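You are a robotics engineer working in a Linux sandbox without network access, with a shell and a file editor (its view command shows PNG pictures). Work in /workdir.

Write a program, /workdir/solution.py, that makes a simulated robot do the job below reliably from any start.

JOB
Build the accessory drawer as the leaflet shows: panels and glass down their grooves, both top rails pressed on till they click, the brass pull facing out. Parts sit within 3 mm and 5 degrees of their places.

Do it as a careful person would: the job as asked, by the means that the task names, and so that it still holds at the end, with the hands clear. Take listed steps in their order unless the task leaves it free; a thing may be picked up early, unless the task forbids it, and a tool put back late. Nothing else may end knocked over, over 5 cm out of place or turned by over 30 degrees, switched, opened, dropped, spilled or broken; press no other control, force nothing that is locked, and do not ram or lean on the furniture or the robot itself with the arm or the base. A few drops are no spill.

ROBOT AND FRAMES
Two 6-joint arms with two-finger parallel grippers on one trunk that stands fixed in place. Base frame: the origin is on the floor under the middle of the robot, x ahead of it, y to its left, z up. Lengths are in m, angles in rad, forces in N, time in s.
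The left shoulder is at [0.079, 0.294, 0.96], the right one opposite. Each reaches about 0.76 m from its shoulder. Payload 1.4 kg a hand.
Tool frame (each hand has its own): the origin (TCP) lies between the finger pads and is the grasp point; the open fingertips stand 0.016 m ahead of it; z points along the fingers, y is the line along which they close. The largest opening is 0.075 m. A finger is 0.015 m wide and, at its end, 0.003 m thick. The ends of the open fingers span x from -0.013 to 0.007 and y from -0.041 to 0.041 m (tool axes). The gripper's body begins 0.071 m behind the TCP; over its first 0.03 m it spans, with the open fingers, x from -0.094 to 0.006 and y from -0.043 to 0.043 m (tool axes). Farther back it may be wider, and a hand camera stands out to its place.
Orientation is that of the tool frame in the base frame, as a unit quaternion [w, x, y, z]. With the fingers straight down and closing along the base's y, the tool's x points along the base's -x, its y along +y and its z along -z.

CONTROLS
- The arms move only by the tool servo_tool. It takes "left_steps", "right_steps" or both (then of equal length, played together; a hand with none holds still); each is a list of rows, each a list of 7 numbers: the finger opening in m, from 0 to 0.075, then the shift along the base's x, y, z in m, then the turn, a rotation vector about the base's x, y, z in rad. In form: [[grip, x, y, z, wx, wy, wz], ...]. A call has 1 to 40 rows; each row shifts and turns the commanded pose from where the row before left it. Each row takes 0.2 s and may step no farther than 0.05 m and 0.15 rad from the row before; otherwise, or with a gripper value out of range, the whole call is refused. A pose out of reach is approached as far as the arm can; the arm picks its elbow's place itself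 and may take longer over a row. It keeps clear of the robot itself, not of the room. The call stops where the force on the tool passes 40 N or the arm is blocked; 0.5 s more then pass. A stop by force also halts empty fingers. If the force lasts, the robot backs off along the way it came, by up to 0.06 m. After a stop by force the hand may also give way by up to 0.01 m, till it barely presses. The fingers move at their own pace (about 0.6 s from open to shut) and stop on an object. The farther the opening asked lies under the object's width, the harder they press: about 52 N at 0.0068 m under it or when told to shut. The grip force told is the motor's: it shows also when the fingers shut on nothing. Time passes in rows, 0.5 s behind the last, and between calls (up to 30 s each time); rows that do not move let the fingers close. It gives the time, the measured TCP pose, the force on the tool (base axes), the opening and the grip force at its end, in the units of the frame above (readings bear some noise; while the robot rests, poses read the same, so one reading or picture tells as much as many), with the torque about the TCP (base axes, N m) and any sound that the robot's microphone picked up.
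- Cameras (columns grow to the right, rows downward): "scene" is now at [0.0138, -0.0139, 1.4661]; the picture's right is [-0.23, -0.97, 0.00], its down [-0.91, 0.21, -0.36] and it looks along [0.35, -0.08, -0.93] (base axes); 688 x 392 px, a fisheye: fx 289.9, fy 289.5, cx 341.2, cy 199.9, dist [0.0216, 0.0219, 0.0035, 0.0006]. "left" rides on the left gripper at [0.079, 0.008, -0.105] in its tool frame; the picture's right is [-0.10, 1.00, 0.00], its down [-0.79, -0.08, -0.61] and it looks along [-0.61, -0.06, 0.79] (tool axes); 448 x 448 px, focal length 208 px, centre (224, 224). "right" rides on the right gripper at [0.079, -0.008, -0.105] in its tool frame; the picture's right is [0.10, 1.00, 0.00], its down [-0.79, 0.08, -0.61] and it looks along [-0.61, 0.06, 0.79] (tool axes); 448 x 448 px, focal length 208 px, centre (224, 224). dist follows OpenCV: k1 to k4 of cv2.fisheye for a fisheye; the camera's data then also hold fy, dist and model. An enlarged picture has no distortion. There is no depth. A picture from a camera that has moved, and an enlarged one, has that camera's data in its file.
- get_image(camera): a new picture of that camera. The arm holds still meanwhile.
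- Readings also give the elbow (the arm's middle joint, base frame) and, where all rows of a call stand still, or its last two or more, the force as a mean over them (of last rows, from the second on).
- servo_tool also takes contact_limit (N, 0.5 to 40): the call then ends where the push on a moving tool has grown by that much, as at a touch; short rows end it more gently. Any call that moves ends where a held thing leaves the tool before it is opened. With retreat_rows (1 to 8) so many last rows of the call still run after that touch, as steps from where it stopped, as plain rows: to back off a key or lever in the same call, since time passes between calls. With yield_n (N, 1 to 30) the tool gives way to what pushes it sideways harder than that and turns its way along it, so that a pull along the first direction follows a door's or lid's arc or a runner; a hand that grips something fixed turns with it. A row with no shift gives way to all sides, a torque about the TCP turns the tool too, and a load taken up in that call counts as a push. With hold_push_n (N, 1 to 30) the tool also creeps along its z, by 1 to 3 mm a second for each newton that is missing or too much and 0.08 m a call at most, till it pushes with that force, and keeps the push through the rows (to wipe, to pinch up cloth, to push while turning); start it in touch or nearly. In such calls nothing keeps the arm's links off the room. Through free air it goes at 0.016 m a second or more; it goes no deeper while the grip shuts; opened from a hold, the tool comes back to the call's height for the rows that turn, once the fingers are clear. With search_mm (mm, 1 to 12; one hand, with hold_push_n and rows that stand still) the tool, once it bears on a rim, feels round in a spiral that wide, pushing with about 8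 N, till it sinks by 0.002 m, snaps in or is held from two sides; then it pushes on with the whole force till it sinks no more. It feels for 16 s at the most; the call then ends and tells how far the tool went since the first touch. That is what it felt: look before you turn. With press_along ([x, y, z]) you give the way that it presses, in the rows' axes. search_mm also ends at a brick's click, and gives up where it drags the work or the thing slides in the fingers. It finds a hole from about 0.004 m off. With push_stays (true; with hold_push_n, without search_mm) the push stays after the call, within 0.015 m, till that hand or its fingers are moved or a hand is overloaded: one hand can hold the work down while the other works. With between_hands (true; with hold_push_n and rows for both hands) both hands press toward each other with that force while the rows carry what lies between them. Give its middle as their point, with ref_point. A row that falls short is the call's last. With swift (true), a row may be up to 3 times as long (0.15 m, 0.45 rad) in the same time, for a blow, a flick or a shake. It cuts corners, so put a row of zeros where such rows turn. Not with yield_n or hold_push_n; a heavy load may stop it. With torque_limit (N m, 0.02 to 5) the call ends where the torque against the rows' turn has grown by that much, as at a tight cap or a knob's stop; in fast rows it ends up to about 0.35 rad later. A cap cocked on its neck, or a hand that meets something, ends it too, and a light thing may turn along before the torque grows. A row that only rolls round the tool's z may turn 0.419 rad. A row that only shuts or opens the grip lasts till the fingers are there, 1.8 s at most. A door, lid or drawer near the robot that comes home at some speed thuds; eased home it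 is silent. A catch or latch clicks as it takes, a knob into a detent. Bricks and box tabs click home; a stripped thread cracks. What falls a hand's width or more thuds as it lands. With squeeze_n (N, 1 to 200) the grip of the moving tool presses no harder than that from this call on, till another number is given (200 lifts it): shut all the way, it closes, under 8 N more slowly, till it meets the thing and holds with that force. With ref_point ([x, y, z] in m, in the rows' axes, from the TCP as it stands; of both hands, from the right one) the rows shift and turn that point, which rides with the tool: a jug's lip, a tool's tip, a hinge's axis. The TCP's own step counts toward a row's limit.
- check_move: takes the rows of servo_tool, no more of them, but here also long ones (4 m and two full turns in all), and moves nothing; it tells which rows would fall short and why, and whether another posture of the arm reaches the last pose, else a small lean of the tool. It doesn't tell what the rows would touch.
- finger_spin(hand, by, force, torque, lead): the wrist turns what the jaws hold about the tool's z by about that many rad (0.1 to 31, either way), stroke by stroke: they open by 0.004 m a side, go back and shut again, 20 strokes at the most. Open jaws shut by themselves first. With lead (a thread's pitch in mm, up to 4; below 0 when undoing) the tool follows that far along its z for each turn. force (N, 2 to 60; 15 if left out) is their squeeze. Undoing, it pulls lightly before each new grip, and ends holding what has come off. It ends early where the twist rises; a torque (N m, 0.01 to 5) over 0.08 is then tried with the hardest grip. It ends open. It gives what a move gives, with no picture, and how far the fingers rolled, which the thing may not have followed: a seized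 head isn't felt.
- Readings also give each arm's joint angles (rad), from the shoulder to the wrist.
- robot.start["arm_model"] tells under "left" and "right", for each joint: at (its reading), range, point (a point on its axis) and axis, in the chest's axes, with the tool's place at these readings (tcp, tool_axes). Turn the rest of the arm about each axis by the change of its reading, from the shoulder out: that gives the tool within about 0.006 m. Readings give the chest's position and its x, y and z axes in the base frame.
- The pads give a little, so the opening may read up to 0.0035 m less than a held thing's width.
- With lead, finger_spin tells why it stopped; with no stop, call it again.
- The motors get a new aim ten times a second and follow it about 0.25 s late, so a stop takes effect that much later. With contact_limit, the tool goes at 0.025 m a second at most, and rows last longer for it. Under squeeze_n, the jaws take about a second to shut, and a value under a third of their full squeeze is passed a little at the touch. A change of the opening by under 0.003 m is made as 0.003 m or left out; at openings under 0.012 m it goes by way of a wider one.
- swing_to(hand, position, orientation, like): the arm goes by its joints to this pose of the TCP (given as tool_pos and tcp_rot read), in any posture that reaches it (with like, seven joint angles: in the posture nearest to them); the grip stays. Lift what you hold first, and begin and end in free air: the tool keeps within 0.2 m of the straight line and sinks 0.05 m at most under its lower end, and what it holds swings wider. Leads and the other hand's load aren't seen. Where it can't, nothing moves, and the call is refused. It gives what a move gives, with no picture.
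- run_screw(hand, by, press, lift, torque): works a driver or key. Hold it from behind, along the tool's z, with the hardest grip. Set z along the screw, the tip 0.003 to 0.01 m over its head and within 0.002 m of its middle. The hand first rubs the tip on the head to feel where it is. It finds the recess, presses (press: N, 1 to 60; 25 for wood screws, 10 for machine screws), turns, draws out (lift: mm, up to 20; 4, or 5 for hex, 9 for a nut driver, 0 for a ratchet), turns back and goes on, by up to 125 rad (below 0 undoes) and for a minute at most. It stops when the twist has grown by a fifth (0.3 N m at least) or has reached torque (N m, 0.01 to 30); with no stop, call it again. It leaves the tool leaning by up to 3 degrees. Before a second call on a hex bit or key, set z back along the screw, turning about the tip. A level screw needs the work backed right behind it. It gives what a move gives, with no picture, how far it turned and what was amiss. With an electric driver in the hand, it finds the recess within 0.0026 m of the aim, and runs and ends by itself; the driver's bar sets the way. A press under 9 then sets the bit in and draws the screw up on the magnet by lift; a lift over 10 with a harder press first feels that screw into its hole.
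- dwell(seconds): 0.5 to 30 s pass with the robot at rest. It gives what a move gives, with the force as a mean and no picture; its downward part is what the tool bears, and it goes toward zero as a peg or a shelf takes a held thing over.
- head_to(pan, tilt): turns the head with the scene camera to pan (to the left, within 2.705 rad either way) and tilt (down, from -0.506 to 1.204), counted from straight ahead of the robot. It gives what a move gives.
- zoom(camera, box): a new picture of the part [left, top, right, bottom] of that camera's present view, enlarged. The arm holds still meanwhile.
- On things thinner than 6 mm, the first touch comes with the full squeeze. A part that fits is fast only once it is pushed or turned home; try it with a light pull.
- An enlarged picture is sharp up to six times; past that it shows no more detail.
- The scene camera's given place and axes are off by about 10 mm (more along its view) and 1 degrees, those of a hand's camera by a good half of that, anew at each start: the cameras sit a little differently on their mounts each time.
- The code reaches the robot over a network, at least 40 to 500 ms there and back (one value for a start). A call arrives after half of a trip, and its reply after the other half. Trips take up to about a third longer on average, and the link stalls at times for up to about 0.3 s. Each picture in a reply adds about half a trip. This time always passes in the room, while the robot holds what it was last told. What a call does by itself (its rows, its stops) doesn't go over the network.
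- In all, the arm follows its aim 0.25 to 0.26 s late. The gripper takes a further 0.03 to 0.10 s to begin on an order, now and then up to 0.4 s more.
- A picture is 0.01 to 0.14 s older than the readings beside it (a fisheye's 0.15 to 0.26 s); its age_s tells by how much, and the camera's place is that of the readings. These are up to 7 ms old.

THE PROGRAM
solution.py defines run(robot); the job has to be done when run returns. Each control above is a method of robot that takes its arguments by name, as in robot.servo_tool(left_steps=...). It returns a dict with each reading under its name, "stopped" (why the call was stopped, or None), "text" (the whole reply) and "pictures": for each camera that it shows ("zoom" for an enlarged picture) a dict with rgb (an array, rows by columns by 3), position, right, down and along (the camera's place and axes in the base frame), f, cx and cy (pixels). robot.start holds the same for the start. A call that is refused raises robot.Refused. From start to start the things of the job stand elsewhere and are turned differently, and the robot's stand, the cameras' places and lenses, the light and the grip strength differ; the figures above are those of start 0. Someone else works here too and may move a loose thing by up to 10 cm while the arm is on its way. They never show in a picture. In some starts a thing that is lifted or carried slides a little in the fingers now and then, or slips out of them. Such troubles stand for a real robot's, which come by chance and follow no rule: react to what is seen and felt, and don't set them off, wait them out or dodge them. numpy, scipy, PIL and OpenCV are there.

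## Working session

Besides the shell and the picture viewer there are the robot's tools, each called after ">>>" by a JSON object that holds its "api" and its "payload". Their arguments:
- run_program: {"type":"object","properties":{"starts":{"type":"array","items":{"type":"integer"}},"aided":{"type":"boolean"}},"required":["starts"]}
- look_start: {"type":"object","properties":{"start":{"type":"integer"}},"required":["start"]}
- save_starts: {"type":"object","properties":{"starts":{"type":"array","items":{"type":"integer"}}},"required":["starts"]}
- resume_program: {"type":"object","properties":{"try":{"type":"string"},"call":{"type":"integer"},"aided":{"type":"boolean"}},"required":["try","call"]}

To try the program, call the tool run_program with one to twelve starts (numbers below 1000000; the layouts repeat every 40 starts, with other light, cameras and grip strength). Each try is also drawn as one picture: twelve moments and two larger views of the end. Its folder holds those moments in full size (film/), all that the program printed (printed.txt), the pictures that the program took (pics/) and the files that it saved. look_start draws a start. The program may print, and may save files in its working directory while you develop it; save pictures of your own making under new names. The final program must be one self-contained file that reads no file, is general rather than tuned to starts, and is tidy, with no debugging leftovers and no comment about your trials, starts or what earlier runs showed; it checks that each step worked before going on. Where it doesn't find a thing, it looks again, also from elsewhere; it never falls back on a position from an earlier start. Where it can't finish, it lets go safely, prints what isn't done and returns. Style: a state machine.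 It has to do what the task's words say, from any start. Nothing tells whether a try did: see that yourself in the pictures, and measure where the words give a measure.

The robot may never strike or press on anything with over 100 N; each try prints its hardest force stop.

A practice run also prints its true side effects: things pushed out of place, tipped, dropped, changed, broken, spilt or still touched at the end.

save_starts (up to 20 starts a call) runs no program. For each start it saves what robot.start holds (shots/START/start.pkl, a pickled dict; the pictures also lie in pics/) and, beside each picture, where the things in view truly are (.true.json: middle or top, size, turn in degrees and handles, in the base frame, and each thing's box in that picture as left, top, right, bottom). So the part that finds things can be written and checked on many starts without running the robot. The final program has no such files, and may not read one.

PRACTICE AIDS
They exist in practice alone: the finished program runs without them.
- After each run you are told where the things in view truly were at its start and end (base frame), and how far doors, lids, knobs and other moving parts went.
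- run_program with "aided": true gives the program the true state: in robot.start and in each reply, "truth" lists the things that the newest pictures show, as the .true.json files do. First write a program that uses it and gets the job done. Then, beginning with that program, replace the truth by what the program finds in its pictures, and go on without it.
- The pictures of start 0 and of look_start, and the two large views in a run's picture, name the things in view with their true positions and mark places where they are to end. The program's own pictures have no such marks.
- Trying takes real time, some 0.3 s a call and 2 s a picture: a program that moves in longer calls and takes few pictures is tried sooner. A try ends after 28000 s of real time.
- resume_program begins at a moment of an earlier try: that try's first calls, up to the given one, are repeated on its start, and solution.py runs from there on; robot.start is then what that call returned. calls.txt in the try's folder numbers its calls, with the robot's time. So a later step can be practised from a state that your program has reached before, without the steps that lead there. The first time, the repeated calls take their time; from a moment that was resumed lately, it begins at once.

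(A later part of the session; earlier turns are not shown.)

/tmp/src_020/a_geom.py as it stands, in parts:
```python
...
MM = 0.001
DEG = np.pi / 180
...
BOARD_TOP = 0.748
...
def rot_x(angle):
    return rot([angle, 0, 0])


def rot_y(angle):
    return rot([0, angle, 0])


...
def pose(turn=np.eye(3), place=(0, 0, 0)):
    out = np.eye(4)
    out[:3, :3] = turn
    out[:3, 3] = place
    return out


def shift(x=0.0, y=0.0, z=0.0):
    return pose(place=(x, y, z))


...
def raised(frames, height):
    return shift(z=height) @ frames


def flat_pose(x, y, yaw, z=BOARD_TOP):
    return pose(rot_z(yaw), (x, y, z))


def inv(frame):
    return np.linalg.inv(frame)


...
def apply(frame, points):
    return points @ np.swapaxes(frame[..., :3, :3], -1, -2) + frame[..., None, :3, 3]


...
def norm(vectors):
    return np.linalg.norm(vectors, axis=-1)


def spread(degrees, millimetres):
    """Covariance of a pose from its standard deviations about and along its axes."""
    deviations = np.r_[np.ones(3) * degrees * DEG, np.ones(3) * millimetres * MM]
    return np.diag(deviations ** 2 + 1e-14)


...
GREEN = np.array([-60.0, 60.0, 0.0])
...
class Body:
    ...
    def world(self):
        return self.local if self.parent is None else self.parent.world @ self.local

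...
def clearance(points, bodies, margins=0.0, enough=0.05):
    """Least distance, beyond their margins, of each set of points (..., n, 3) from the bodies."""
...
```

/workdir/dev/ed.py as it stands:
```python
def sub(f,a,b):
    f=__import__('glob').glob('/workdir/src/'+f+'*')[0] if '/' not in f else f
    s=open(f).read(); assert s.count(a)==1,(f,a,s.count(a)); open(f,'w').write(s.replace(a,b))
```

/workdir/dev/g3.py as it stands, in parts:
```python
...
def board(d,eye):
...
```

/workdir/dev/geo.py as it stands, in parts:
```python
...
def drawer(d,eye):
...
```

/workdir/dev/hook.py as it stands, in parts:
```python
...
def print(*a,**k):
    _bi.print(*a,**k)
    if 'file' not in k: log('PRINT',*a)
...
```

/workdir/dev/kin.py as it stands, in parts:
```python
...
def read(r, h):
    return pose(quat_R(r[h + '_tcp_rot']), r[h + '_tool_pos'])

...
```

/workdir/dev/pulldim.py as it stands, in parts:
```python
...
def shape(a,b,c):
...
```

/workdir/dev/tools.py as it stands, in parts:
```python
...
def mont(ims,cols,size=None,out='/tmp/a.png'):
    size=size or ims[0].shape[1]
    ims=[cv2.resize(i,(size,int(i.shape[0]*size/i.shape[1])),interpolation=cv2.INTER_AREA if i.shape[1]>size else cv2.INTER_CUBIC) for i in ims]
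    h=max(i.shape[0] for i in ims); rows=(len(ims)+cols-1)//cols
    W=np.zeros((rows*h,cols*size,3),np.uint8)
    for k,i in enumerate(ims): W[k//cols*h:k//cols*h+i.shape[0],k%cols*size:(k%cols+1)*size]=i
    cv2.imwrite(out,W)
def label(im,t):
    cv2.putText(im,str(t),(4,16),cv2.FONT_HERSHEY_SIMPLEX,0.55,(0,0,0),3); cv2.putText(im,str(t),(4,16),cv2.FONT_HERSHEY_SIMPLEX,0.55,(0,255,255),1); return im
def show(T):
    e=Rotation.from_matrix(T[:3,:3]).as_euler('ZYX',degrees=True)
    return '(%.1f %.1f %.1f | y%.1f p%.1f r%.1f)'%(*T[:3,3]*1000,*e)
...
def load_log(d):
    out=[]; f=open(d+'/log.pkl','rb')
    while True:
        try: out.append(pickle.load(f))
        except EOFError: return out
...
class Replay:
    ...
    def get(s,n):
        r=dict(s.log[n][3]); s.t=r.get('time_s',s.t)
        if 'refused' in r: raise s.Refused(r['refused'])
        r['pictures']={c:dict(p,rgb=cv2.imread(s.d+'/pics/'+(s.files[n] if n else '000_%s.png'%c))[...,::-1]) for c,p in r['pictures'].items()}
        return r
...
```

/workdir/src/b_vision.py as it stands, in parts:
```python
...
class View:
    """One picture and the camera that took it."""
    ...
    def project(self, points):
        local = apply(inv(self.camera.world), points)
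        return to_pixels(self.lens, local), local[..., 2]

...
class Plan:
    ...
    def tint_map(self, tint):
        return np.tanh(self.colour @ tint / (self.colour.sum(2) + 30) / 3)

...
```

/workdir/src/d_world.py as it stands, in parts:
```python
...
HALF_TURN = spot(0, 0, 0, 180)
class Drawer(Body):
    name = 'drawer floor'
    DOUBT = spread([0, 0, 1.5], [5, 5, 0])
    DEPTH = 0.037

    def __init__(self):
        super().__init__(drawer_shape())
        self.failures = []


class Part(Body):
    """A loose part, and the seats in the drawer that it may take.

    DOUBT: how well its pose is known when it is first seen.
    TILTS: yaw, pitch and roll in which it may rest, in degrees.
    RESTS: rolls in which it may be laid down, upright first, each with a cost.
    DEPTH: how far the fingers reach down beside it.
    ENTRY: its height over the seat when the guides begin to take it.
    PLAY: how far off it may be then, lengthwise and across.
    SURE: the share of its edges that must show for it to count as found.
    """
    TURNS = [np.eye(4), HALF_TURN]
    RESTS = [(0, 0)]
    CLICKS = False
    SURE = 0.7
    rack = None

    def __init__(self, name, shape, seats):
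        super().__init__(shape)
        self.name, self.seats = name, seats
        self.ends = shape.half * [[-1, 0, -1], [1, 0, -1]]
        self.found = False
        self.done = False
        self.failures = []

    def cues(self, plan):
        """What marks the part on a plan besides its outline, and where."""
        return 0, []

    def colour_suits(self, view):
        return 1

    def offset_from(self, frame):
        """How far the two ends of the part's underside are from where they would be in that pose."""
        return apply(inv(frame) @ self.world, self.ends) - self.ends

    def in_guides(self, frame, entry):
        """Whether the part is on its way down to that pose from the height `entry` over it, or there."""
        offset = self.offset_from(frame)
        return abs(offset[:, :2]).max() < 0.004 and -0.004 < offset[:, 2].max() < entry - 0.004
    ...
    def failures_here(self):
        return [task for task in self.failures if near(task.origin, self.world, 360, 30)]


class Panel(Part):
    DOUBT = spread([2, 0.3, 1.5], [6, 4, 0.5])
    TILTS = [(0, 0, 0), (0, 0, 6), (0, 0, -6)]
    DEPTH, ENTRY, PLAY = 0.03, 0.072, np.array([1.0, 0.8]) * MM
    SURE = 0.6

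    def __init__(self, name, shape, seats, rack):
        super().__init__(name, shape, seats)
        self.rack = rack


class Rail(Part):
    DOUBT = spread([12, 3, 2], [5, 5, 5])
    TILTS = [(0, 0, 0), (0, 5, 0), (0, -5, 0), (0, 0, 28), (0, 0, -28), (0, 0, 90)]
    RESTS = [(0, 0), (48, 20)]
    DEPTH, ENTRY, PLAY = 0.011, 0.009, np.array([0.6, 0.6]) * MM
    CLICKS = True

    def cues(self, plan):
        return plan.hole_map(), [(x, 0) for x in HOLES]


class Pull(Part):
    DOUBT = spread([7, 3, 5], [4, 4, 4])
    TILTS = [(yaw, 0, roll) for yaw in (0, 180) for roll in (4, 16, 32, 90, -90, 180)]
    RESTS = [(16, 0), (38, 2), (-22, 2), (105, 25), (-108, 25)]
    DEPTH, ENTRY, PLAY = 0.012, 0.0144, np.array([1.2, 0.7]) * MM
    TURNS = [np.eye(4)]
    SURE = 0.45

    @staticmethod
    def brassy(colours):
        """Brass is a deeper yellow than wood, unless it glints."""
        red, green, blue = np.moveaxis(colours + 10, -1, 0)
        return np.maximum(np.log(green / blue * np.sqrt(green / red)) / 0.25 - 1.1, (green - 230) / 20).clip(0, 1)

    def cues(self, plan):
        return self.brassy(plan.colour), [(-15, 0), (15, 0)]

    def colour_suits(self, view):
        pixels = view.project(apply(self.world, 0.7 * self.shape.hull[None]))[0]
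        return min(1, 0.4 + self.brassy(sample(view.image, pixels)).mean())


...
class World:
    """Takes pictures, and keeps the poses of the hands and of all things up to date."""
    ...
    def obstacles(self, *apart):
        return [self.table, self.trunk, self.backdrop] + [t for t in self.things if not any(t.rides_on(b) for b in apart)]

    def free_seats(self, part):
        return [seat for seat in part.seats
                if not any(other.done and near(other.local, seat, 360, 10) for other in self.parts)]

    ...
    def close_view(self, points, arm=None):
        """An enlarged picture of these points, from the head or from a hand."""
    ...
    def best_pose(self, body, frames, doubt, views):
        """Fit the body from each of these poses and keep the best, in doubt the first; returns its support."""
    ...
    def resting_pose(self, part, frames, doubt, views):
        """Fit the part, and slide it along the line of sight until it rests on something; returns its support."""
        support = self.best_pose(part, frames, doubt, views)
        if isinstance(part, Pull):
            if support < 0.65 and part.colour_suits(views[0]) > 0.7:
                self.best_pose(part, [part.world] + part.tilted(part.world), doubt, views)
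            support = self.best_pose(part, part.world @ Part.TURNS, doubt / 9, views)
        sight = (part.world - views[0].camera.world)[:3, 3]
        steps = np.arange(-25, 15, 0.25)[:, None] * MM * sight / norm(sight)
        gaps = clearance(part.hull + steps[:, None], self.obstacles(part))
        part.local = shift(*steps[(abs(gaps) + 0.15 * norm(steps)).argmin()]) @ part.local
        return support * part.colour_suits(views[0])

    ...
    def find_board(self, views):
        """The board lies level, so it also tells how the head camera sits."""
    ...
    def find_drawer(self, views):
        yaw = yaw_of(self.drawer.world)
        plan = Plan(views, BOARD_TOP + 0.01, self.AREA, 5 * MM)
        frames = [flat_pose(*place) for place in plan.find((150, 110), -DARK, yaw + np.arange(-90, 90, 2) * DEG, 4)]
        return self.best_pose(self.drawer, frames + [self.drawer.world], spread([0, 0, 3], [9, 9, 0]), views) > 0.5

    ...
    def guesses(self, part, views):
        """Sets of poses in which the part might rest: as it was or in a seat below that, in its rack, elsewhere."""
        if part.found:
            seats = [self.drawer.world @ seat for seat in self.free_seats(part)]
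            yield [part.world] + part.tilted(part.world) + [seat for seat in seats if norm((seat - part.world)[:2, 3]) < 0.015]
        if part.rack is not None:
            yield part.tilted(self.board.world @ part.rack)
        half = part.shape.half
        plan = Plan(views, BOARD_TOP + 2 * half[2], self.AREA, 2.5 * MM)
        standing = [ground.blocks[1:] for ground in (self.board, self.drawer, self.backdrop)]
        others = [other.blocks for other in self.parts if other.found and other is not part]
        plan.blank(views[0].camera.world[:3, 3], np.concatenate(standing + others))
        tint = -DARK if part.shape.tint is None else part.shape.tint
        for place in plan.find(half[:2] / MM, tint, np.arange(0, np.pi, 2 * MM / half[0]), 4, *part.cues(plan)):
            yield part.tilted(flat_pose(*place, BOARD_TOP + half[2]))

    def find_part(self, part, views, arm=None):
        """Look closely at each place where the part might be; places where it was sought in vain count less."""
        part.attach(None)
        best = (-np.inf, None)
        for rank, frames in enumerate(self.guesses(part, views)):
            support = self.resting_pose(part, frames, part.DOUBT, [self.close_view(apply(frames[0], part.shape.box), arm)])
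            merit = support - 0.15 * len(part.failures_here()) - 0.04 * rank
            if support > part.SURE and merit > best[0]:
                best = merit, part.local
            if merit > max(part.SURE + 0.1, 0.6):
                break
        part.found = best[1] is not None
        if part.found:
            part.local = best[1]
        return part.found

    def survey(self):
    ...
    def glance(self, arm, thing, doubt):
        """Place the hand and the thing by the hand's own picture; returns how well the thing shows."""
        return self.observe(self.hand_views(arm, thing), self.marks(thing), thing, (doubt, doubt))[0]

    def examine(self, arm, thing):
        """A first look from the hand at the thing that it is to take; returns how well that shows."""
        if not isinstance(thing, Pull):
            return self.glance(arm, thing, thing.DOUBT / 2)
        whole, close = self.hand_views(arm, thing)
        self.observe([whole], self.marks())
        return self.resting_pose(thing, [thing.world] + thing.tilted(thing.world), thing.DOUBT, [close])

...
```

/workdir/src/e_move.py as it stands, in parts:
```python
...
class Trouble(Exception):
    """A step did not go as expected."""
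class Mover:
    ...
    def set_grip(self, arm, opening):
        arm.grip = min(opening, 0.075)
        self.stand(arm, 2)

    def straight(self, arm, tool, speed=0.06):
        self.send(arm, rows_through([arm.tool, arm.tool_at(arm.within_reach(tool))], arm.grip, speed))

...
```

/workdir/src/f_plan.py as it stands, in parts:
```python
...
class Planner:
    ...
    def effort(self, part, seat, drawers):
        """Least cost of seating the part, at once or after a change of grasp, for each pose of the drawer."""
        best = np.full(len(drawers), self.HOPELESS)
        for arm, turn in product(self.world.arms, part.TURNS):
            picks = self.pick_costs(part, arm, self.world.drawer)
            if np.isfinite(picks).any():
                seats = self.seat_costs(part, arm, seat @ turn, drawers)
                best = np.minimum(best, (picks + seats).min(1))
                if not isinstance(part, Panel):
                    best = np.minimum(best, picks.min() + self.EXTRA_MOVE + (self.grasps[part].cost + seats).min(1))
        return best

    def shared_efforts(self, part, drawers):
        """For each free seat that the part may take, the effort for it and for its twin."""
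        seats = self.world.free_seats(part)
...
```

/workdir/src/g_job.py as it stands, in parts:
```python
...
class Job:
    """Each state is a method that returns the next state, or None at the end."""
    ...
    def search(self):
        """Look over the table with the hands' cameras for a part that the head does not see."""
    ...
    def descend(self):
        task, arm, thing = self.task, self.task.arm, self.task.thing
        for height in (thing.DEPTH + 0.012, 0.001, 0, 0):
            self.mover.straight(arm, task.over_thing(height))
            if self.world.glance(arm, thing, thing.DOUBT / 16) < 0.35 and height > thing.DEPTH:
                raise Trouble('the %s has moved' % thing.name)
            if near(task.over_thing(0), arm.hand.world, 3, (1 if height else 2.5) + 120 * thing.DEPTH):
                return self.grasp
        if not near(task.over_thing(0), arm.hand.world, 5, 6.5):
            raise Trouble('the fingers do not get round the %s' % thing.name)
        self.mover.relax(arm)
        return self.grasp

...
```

View /tmp/b.png

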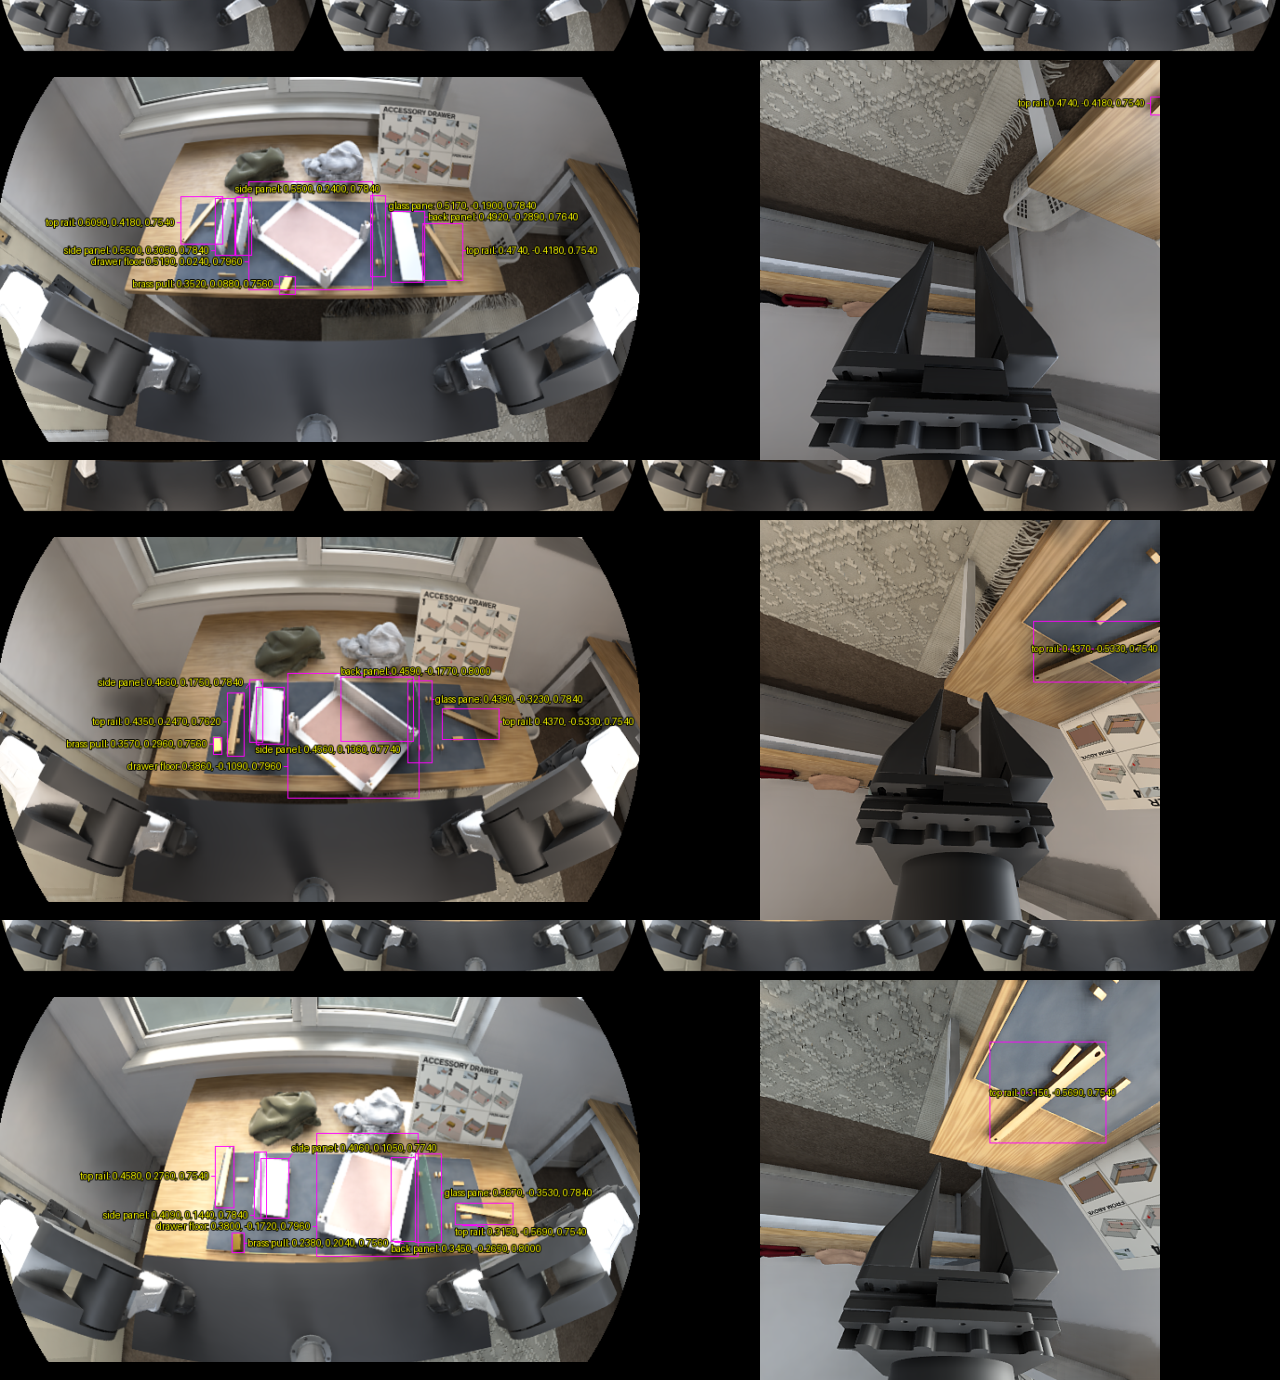

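```bash
cd /workdir && export OMP_NUM_THREADS=1
cp -r src /workdir/dev/src_before_handover; sed -n 40,80p dev/tools.py; python3 - <<'E'
exec(open('/workdir/dev/tools.py').read())
ims=[]
for s,ns in ((35,(80,82)),(60,(151,155)),(66,(94,98))):
    d=f'runs/024_start{s}'; R=Replay(d)
    for n in ns: ims.append(label(cv2.imread(d+'/pics/'+R.files[n]),f'{s}:{n}'))
mont(ims[::2]+ims[1::2],3,420)
L=load_log('runs/024_start60'); T=L[146][3]['truth']; T=T['things'] if isinstance(T,dict) else T
print([t for t in T if 'side' in t['name']][0])
E
```

```text
        s.d=d; s.log=load_log(d); s.n=0; s.t=0
        fs=sorted((f for f in os.listdir(d+'/pics') if f.endswith('png') and not f.startswith('000')),key=lambda f:int(f.split('_')[0]))
        s.files=dict(zip([e[0] for e in s.log[1:] if e[3].get('pictures')],fs)); s.start=s.get(0)
    def get(s,n):
        r=dict(s.log[n][3]); s.t=r.get('time_s',s.t)
        if 'refused' in r: raise s.Refused(r['refused'])
        r['pictures']={c:dict(p,rgb=cv2.imread(s.d+'/pics/'+(s.files[n] if n else '000_%s.png'%c))[...,::-1]) for c,p in r['pictures'].items()}
        return r
    def __getattr__(s,name):
        def call(**a):
            s.n+=1
            if s.n>=len(s.log) or s.log[s.n][1]!=name: raise EndOfLog((s.n,name))
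            return s.get(s.n)
        return call
def true_things(s):
    T={}
    for c in ('scene','left','right'):
        for t in json.load(open(f'/workdir/shots/{s%40}/pics/000_{c}.true.json'))['things']:
            if 'size' in t: T[(t['name'],tuple(t['centre']))]=t
    return list(T.values())
log=print
def det_sets():
    class O: start=pickle.load(open('/workdir/shots/0/start.pkl','rb'))
    for s,head,L,pics,T in pickle.load(open('/workdir/dev/det.pkl','rb')):
        w=World(O); w.arms=[]; w.head.local=head
        for p in w.parts[:4]: p.found=True
        for b,l in zip(w.things,L): b.local=l
        yield s,w,[View(p,w.head) for p in pics],[(t,View(p,w.head),f) for t,p,f in T]
def crop(im,view,body,m=15):
    px=view.project(body.box)[0]; c=(px.min(0)+px.max(0))/2; h=(px.max(0)-px.min(0)).max()/2+m
    k=im.shape[0]/view.size[1]
    return cv2.getRectSubPix(im,(int(2*h*k),)*2,tuple(map(float,c*k)))
def true_world(s):
    class O: start=pickle.load(open('/workdir/shots/%d/start.pkl'%s,'rb'))
    w=World(O); P={}
    for t in true_things(s):
        n=t['name'][:2]; T=flat_pose(*t['centre'][:2],(t['yaw']+(90 if n in('si','to') else 0))*DEG,t['centre'][2])
        if n=='br': T=shift(z=.001)@T@pose(rot_x(t['tilt']*DEG))
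        if n=='to': T=shift(z=.001)@T
        P.setdefault(n,[]).append(T)
    w.board.local=P['ba'][0]@inv(w.parts[0].rack); w.board.local[2,3]=BOARD_TOP
{'name': 'side panel', 'centre': [0.456, 0.136, 0.775], 'size': [0.008, 0.186, 0.071], 'yaw': -90.0, 'tilt': 71, 'foot_top_z': [0.759, 0.79]}
```

View /tmp/a.png

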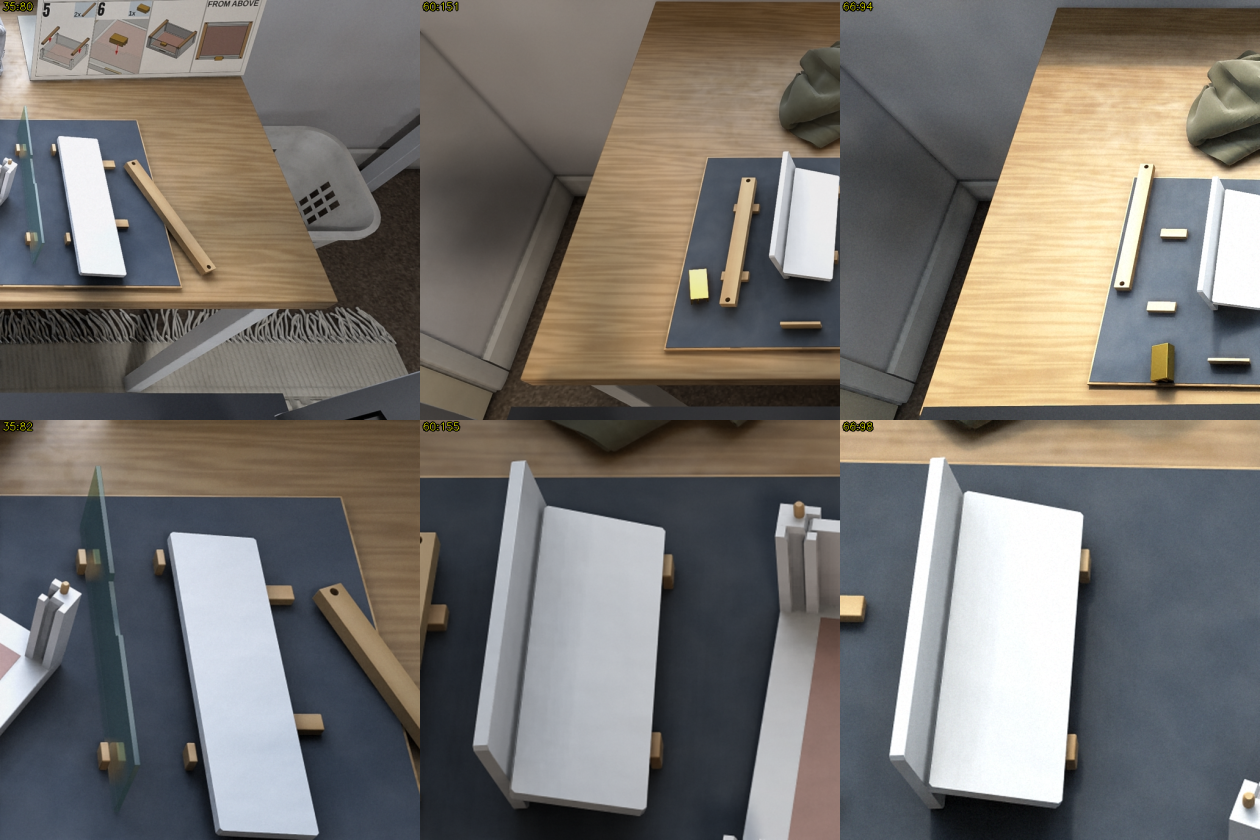

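```bash
cd /workdir && export OMP_NUM_THREADS=1; cat dev/ed.py; cat dev/replay.py; cat dev/simplan.py; sed -n 80,100p dev/tools.py
```

```text
def sub(f,a,b):
    f=__import__('glob').glob('/workdir/src/'+f+'*')[0] if '/' not in f else f
    s=open(f).read(); assert s.count(a)==1,(f,a,s.count(a)); open(f,'w').write(s.replace(a,b))
# usage: replay.py rundir cols size n1 n2 ... [cur] [v] -> overlays of the fits that ended at these calls
exec(open('/workdir/dev/tools.py').read())
d=sys.argv[1]; cur='cur' in sys.argv; verbose='v' in sys.argv
cols,size=int(sys.argv[2]),int(sys.argv[3]); NS=[int(a) for a in sys.argv[4:] if a.isdigit()]
src=open('/workdir/solution.py' if cur else d+'/solution.py').read()
exec(compile(src,'solution.py','exec'))
R=Replay(d); Recorder=lambda r:r
log=(lambda *a: _bi.print(*a) if R.n>=min(NS)-3 else None) if verbose else (lambda *a:None)
IM={}
def draw(w,*a):
    if R.n in NS:
        f=_fits[-1]; IM[R.n]=[label(overlay(v,f.bodies,f.scenery,k=size/v.size[0],step=8),R.n) for v in f.views]
_wrap(World,'observe',draw); _wrap(World,'best_pose',draw)
R.log=R.log[:max(NS)+1]
try: run(R)
except EndOfLog as e: _bi.print('end',e)
mont([i for n in NS for i in IM.get(n,[])],cols,size)
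# plans the whole job on the true layouts, teleporting things
exec(open('/workdir/dev/tools.py').read())
for s in [int(a) for a in sys.argv[1:]] or range(40):
    w=true_world(s); w.head.local=pose(place=(0.02,0,1.47)); P=Planner(w); out=[]; t=time.time()
    for a in w.arms:
        a.tool=a.tool_at(a.rest_angles); a.predict()
        for l,f in zip(a.links,a.joint_frames(a.rest_angles)[1:]): l.local=f
    while w.to_do and len(out)<14:
        T=P.next_transfer()
        if T is None: out.append('FAIL '+w.to_do[0].name); break
        lean=np.degrees(np.arcsin(-T.hold[2,0])); tag=T.arm.name[0].upper()
        if T.thing is w.drawer:
            out.append('DRAG%s %.0f>%.0f,y%.0f(l%.0f)'%(tag,yaw_of(T.goal[0])/DEG,yaw_of(T.goal[-1])/DEG,T.goal[-1][1,3]/MM,lean)); w.drawer.local=w.board.world@T.goal[-1]
        elif T.base is w.board:
            out.append('STAGE%s %s(%.1f)'%(tag,T.thing.name[-4:],P.pick_costs(T.thing,T.arm)[T.index])); T.thing.local=w.board.world@T.goal
        else:
            c=P.pick_costs(T.thing,T.arm)[T.index]+P.seat_costs(T.thing,T.arm,T.goal,w.drawer.world[None])[0,T.index]
            for f,sg in zip(T.arm.fingers,(1,-1)): f.local=shift(y=sg*T.width/2)
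            lo=next(P.lookouts(T),None)
            out.append('%s%.1f/%s'%(tag,c,'NO' if lo is None else '%.0f'%(100*norm((lo@w.other(T.arm).camera.local-T.over_goal(0))[:2,3])))); T.thing.parent=w.drawer; T.thing.local=T.goal; T.thing.done=True; T.thing.found=True
    print(s,' '.join(out),'%.0fs'%(time.time()-t),flush=True)
    w.board.local=P['ba'][0]@inv(w.parts[0].rack); w.board.local[2,3]=BOARD_TOP
    w.drawer.local=P['dr'][0]; w.drawer.local[2,3]=BOARD_TOP
    for p,T in zip(w.parts,P['ba']+P['si']+P['gl']+(P['to']*2)[:2]+P['br']): p.local=T; p.found=True
    if len(P['to'])==1: w.parts[5].found=False
    return w
_RP={}
def load_case(c):
    R=_RP.setdefault(c['d'],None) or Replay(c['d']); _RP[c['d']]=R
    if not hasattr(R,'w') or not isinstance(R.__dict__.get('w'),World): R.w=World(R)
    w=R.w; B=[w.head,w.board,w.drawer]+w.parts+[b for a in w.arms for b in a.bodies]
    for b,l,p in zip(B,c['local'],c['parent']): b.expect(l,spread(0,0)); b.parent=None if p is None else B[p]
    for p,f,dn in zip(w.parts,c['found'],c['done']): p.found=f; p.done=dn
    for a,t,l in zip(w.arms,c['tool'],c['load']): a.tool=t; a.load=B[l] if l else None
    views=[View(list(R.get(n)['pictures'].values())[0],B[k]) for n,k in zip(c['ns'],c['cams'])]
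    return w,B,views
```

```bash
cd /workdir && export OMP_NUM_THREADS=1; diff -r src dev/src_before_handover && echo same; cat > /tmp/e.py <<'E'
exec(open('dev/ed.py').read())
sub('d_',"""    DOUBT = spread([0, 0, 1.5], [5, 5, 0])
    DEPTH = 0.037
""","""    doubt = DOUBT = spread([0, 0, 1.5], [5, 5, 0])
    DEPTH = 0.037
    fallen = False
""")
sub('d_',"""    SURE: the share of its edges that must show for it to count as found.
""","""    SURE: the shares of its edges that must show for it to count as found, and to end the search.
""")
sub('d_',"""    SURE = 0.7
    rack = None
""","""    SURE = 0.7, 0.8
    rack = None
    fallen = False
""")
sub('d_',"""        self.ends = shape.half * [[-1, 0, -1], [1, 0, -1]]
        self.found = False
        self.done = False
        self.failures = []

""","""        self.ends = shape.half * [[-1, 0, -1], [1, 0, -1]]
        self.half_lying = shape.half
        self.found = False
        self.done = False
        self.failures = []

    @property
    def doubt(self):
        return self.DOUBT

    def lying_at(self, place, last):
        \"\"\"Poses in which the part may lie at this place (x, y, yaw) after it left the pose `last`, and their doubt.\"\"\"
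        return self.tilted(flat_pose(*place, BOARD_TOP + self.half_lying[2])), self.DOUBT

    def lookalikes(self):
        \"\"\"Other poses with nearly the same outline, which must not be taken for the present one.\"\"\"
        return []

""")
sub('d_',"""    DOUBT = spread([2, 0.3, 1.5], [6, 4, 0.5])
    TILTS = [(0, 0, 0), (0, 0, 6), (0, 0, -6)]
    DEPTH, ENTRY, PLAY = 0.03, 0.072, np.array([1.0, 0.8]) * MM
    SURE = 0.6

    def __init__(self, name, shape, seats, rack):
        super().__init__(name, shape, seats)
        self.rack = rack
""","""    DOUBT = spread([2, 0.3, 1.5], [6, 4, 0.5])
    DROPPED = spread([7, 3, 3], 6)
    TILTS = [(0, 0, 0), (0, 0, 6), (0, 0, -6)]
    DEPTH, ENTRY, PLAY = 0.03, 0.072, np.array([1.0, 0.8]) * MM
    SURE = 0.6, 0.8
    UPRIGHT = np.cos(16 * DEG)

    def __init__(self, name, shape, seats, rack):
        super().__init__(name, shape, seats)
        self.rack = rack
        self.half_lying = np.array([shape.half[0], shape.half[2], 0.011])

    @property
    def fallen(self):
        return self.found and self.world[2, 2] < self.UPRIGHT

    @property
    def doubt(self):
        return self.DROPPED if self.fallen or self.parent else self.DOUBT

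    def cues(self, plan):
        cue = plan.tint_map(GREEN) if self.shape.clear else (plan.colour.min(2) / 60 - 1.8).clip(0, 1)
        return cue, list(product(self.shape.half[0] / MM * np.array([-0.85, -0.3, 0.3, 0.85]), (-20, 20)))

    def tilted(self, frame):
        if frame[2, 2] > self.UPRIGHT:
            return super().tilted(frame)
        return [frame @ pose(rot_x(roll * DEG)) for roll in (0, 18, -18, 36, -36)]

    def lying_at(self, place, last):
        \"\"\"A panel topples with its top edge away from where its lower edge was.\"\"\"
        frame = flat_pose(*place, BOARD_TOP + 0.018)
        side = np.copysign(1, apply(inv(frame) @ last, self.ends)[:, 1].mean())
        return self.tilted(frame @ pose(rot_x(side * 90 * DEG))), self.DROPPED

    def lookalikes(self):
        return [self.world @ pose(rot_y(np.pi))] if self.shape.clear and self.world[2, 2] < self.UPRIGHT else []
""")
sub('d_',"    SURE = 0.45\n","    SURE = 0.45, 0.6\n")
sub('d_',"""        return self.brassy(plan.colour), [(-15, 0), (15, 0)]
""","""        return self.brassy(plan.colour), [(-15, 0), (15, 0)]

    def lookalikes(self):
        return [self.world @ HALF_TURN]
""")
sub('d_',"""        if isinstance(part, Pull):
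            if support < 0.65 and part.colour_suits(views[0]) > 0.7:
                self.best_pose(part, [part.world] + part.tilted(part.world), doubt, views)
            support = self.best_pose(part, part.world @ Part.TURNS, doubt / 9, views)
""","""        if isinstance(part, Pull) and support < 0.65 and part.colour_suits(views[0]) > 0.7:
            self.best_pose(part, [part.world] + part.tilted(part.world), doubt, views)
        if part.lookalikes():
            support = self.best_pose(part, [part.world] + part.lookalikes(), doubt / 9, views)
""")
sub('d_','''        """Sets of poses in which the part might rest: as it was or in a seat below that, in its rack, elsewhere."""
        if part.found:
            seats = [self.drawer.world @ seat for seat in self.free_seats(part)]
            yield [part.world] + part.tilted(part.world) + [seat for seat in seats if norm((seat - part.world)[:2, 3]) < 0.015]
        if part.rack is not None:
            yield part.tilted(self.board.world @ part.rack)
        half = part.shape.half
''','''        """Sets of poses in which the part might rest, each with a doubt: as it was or in a seat below, in its rack, elsewhere."""
        last, half = part.world, part.half_lying
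        if part.found:
            seats = [self.drawer.world @ seat for seat in self.free_seats(part)]
            yield [last] + part.tilted(last) + [seat for seat in seats if norm((seat - last)[:2, 3]) < 0.015], part.doubt
        if part.rack is not None:
            rack = self.board.world @ part.rack
            yield part.tilted(rack), part.DOUBT
            yield [rack @ shift(along) for along in (0, 0.02, -0.02)], part.DROPPED
''')
sub('d_',"            yield part.tilted(flat_pose(*place, BOARD_TOP + half[2]))\n","            yield part.lying_at(place, last)\n")
sub('d_',"""        best = (-np.inf, None)
        for rank, frames in enumerate(self.guesses(part, views)):
            support = self.resting_pose(part, frames, part.DOUBT, [self.close_view(apply(frames[0], part.shape.box), arm)])
            merit = support - 0.15 * len(part.failures_here()) - 0.04 * rank
            if support > part.SURE and merit > best[0]:
                best = merit, part.local
            if merit > max(part.SURE + 0.1, 0.6):
                break
        part.found = best[1] is not None
        if part.found:
            part.local = best[1]
        return part.found
""","""        best = (-np.inf, part.local)
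        for rank, (frames, doubt) in enumerate(self.guesses(part, views)):
            support = self.resting_pose(part, frames, doubt, [self.close_view(apply(frames[0], part.shape.box), arm)])
            merit = support - 0.15 * len(part.failures_here()) - 0.04 * rank
            if support > part.SURE[0] and merit > best[0]:
                best = merit, part.local
            if merit > part.SURE[1]:
                break
        part.found, part.local = best[0] > -np.inf, best[1]
        return part.found
""")
sub('d_',"return self.glance(arm, thing, thing.DOUBT / 2)","return self.glance(arm, thing, thing.doubt / 2)")
sub('g_',"thing.DOUBT / 16","thing.doubt / 16")
E
python3 /tmp/e.py
cat > dev/drop.py <<'E'
# practice only: open the fingers on one panel over its rack, look at how it lies, and end
_carry=Job.carry; _plan=Job.plan; _st={}
def carry(j):
    t=j.task; a=t.arm; p=t.thing; w=j.world
    rng=_st.setdefault('rng',np.random.default_rng(int(j.robot.start['pictures']['scene']['rgb'].sum())))
    k=_st.setdefault('k',rng.choice([0,0,1,2,3,3,3]))
    if p is w.parts[k] and t.base is w.drawer and 'did' not in _st:
        _st['did']=1
        j.mover.straight(a,shift(rng.uniform(-.015,.015),rng.choice([-1,1])*rng.uniform(.004,.012),rng.uniform(.03,.08))@a.hand.world)
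        j.mover.set_grip(a,0.03); raise Trouble('TEST let go of '+p.name)
    return _carry(j)
def plan(j):
    if 'did' in _st: return None
    return _plan(j)
Job.carry=carry; Job.plan=plan
E
dev/mk dev/drop.py
cat > /tmp/q.py <<'E'
exec(open('/workdir/dev/tools.py').read())
for s,n0,k in ((35,78,0),(60,151,1),(66,94,1)):
    d=f'runs/024_start{s}'; R=Replay(d); w=World(R); w.arms=[]
    views=[View(R.get(n)['pictures']['zoom'],w.head) for n in range(n0,n0+3)]
    print(w.find_board(views),w.find_drawer(views))
    for p in w.parts[k+1:4]: p.local=w.board.world@p.rack; p.found=True
    def cv(points,arm=None):
        return max(views,key=lambda v:v.frames(*v.project(points)).sum())
    w.close_view=cv; p=w.parts[k]; p.local=raised(w.board.world@p.rack,.1); p.found=True
    rp=w.resting_pose
    def f(*a):
        r=rp(*a); print('  %.2f'%r,show(p.world)); return r
    w.resting_pose=f; t=time.time(); w.find_part(p,views); print(s,show(p.world),time.time()-t)
E
python3 /tmp/q.py
```

```text
same
True True
  0.15 (521.5 -258.8 883.6 | y-0.3 p-0.0 r0.7)
  0.22 (521.1 -263.1 783.6 | y-0.5 p-0.0 r-1.2)
  0.60 (516.4 -244.0 790.2 | y-0.4 p0.0 r-19.8)
  0.99 (497.1 -290.2 763.6 | y-0.5 p0.1 r95.5)
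35 (497.1 -290.2 763.6 | y-0.5 p0.1 r95.5) 2.0935661792755127
True True
  0.14 (455.0 100.5 904.2 | y1.0 p0.1 r-7.3)
  0.55 (469.1 100.4 783.8 | y0.5 p-0.0 r8.2)
  0.55 (469.9 100.4 783.8 | y0.5 p0.0 r8.2)
  0.98 (467.0 143.6 763.8 | y-179.6 p0.9 r71.2)
60 (467.0 143.6 763.8 | y-179.6 p0.9 r71.2) 1.8058078289031982
True True
  0.19 (403.6 76.0 883.6 | y-0.5 p0.0 r-1.3)
  0.51 (401.3 82.8 783.8 | y-0.6 p0.0 r6.6)
  0.57 (381.5 74.9 783.9 | y-0.6 p-0.0 r6.7)
  0.98 (402.0 116.4 769.4 | y179.3 p0.8 r71.9)
66 (402.0 116.4 769.4 | y179.3 p0.8 r71.9) 2.0332839488983154
```

```bash
cd /workdir && export OMP_NUM_THREADS=1; cat > /tmp/e.py <<'E'
exec(open('dev/ed.py').read())
sub('d_',"""        sight = (part.world - views[0].camera.world)[:3, 3]
        steps = np.arange(-25, 15, 0.25)[:, None] * MM * sight / norm(sight)
        gaps = clearance(part.hull + steps[:, None], self.obstacles(part))
        part.local = shift(*steps[(abs(gaps) + 0.15 * norm(steps)).argmin()]) @ part.local
""","""        if not isinstance(part, Panel):
            sight = (part.world - views[0].camera.world)[:3, 3]
            steps = np.arange(-25, 15, 0.25)[:, None] * MM * sight / norm(sight)
            gaps = clearance(part.hull + steps[:, None], self.obstacles(part))
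            part.local = shift(*steps[(abs(gaps) + 0.15 * norm(steps)).argmin()]) @ part.local
""")
sub('d_',"Fit the part, and slide it along the line of sight","Fit the part, and slide a small one along the line of sight")
E
python3 /tmp/e.py; python3 /tmp/q.py | grep -v "^ "; dev/mk dev/drop.py
```

```text
True True
35 (495.3 -289.1 766.4 | y-0.5 p0.1 r95.5) 2.1607091426849365
True True
60 (463.7 142.6 769.0 | y-179.6 p0.9 r71.2) 1.8299942016601562
True True
66 (402.0 116.4 769.4 | y179.3 p0.8 r71.9) 2.0672359466552734
```

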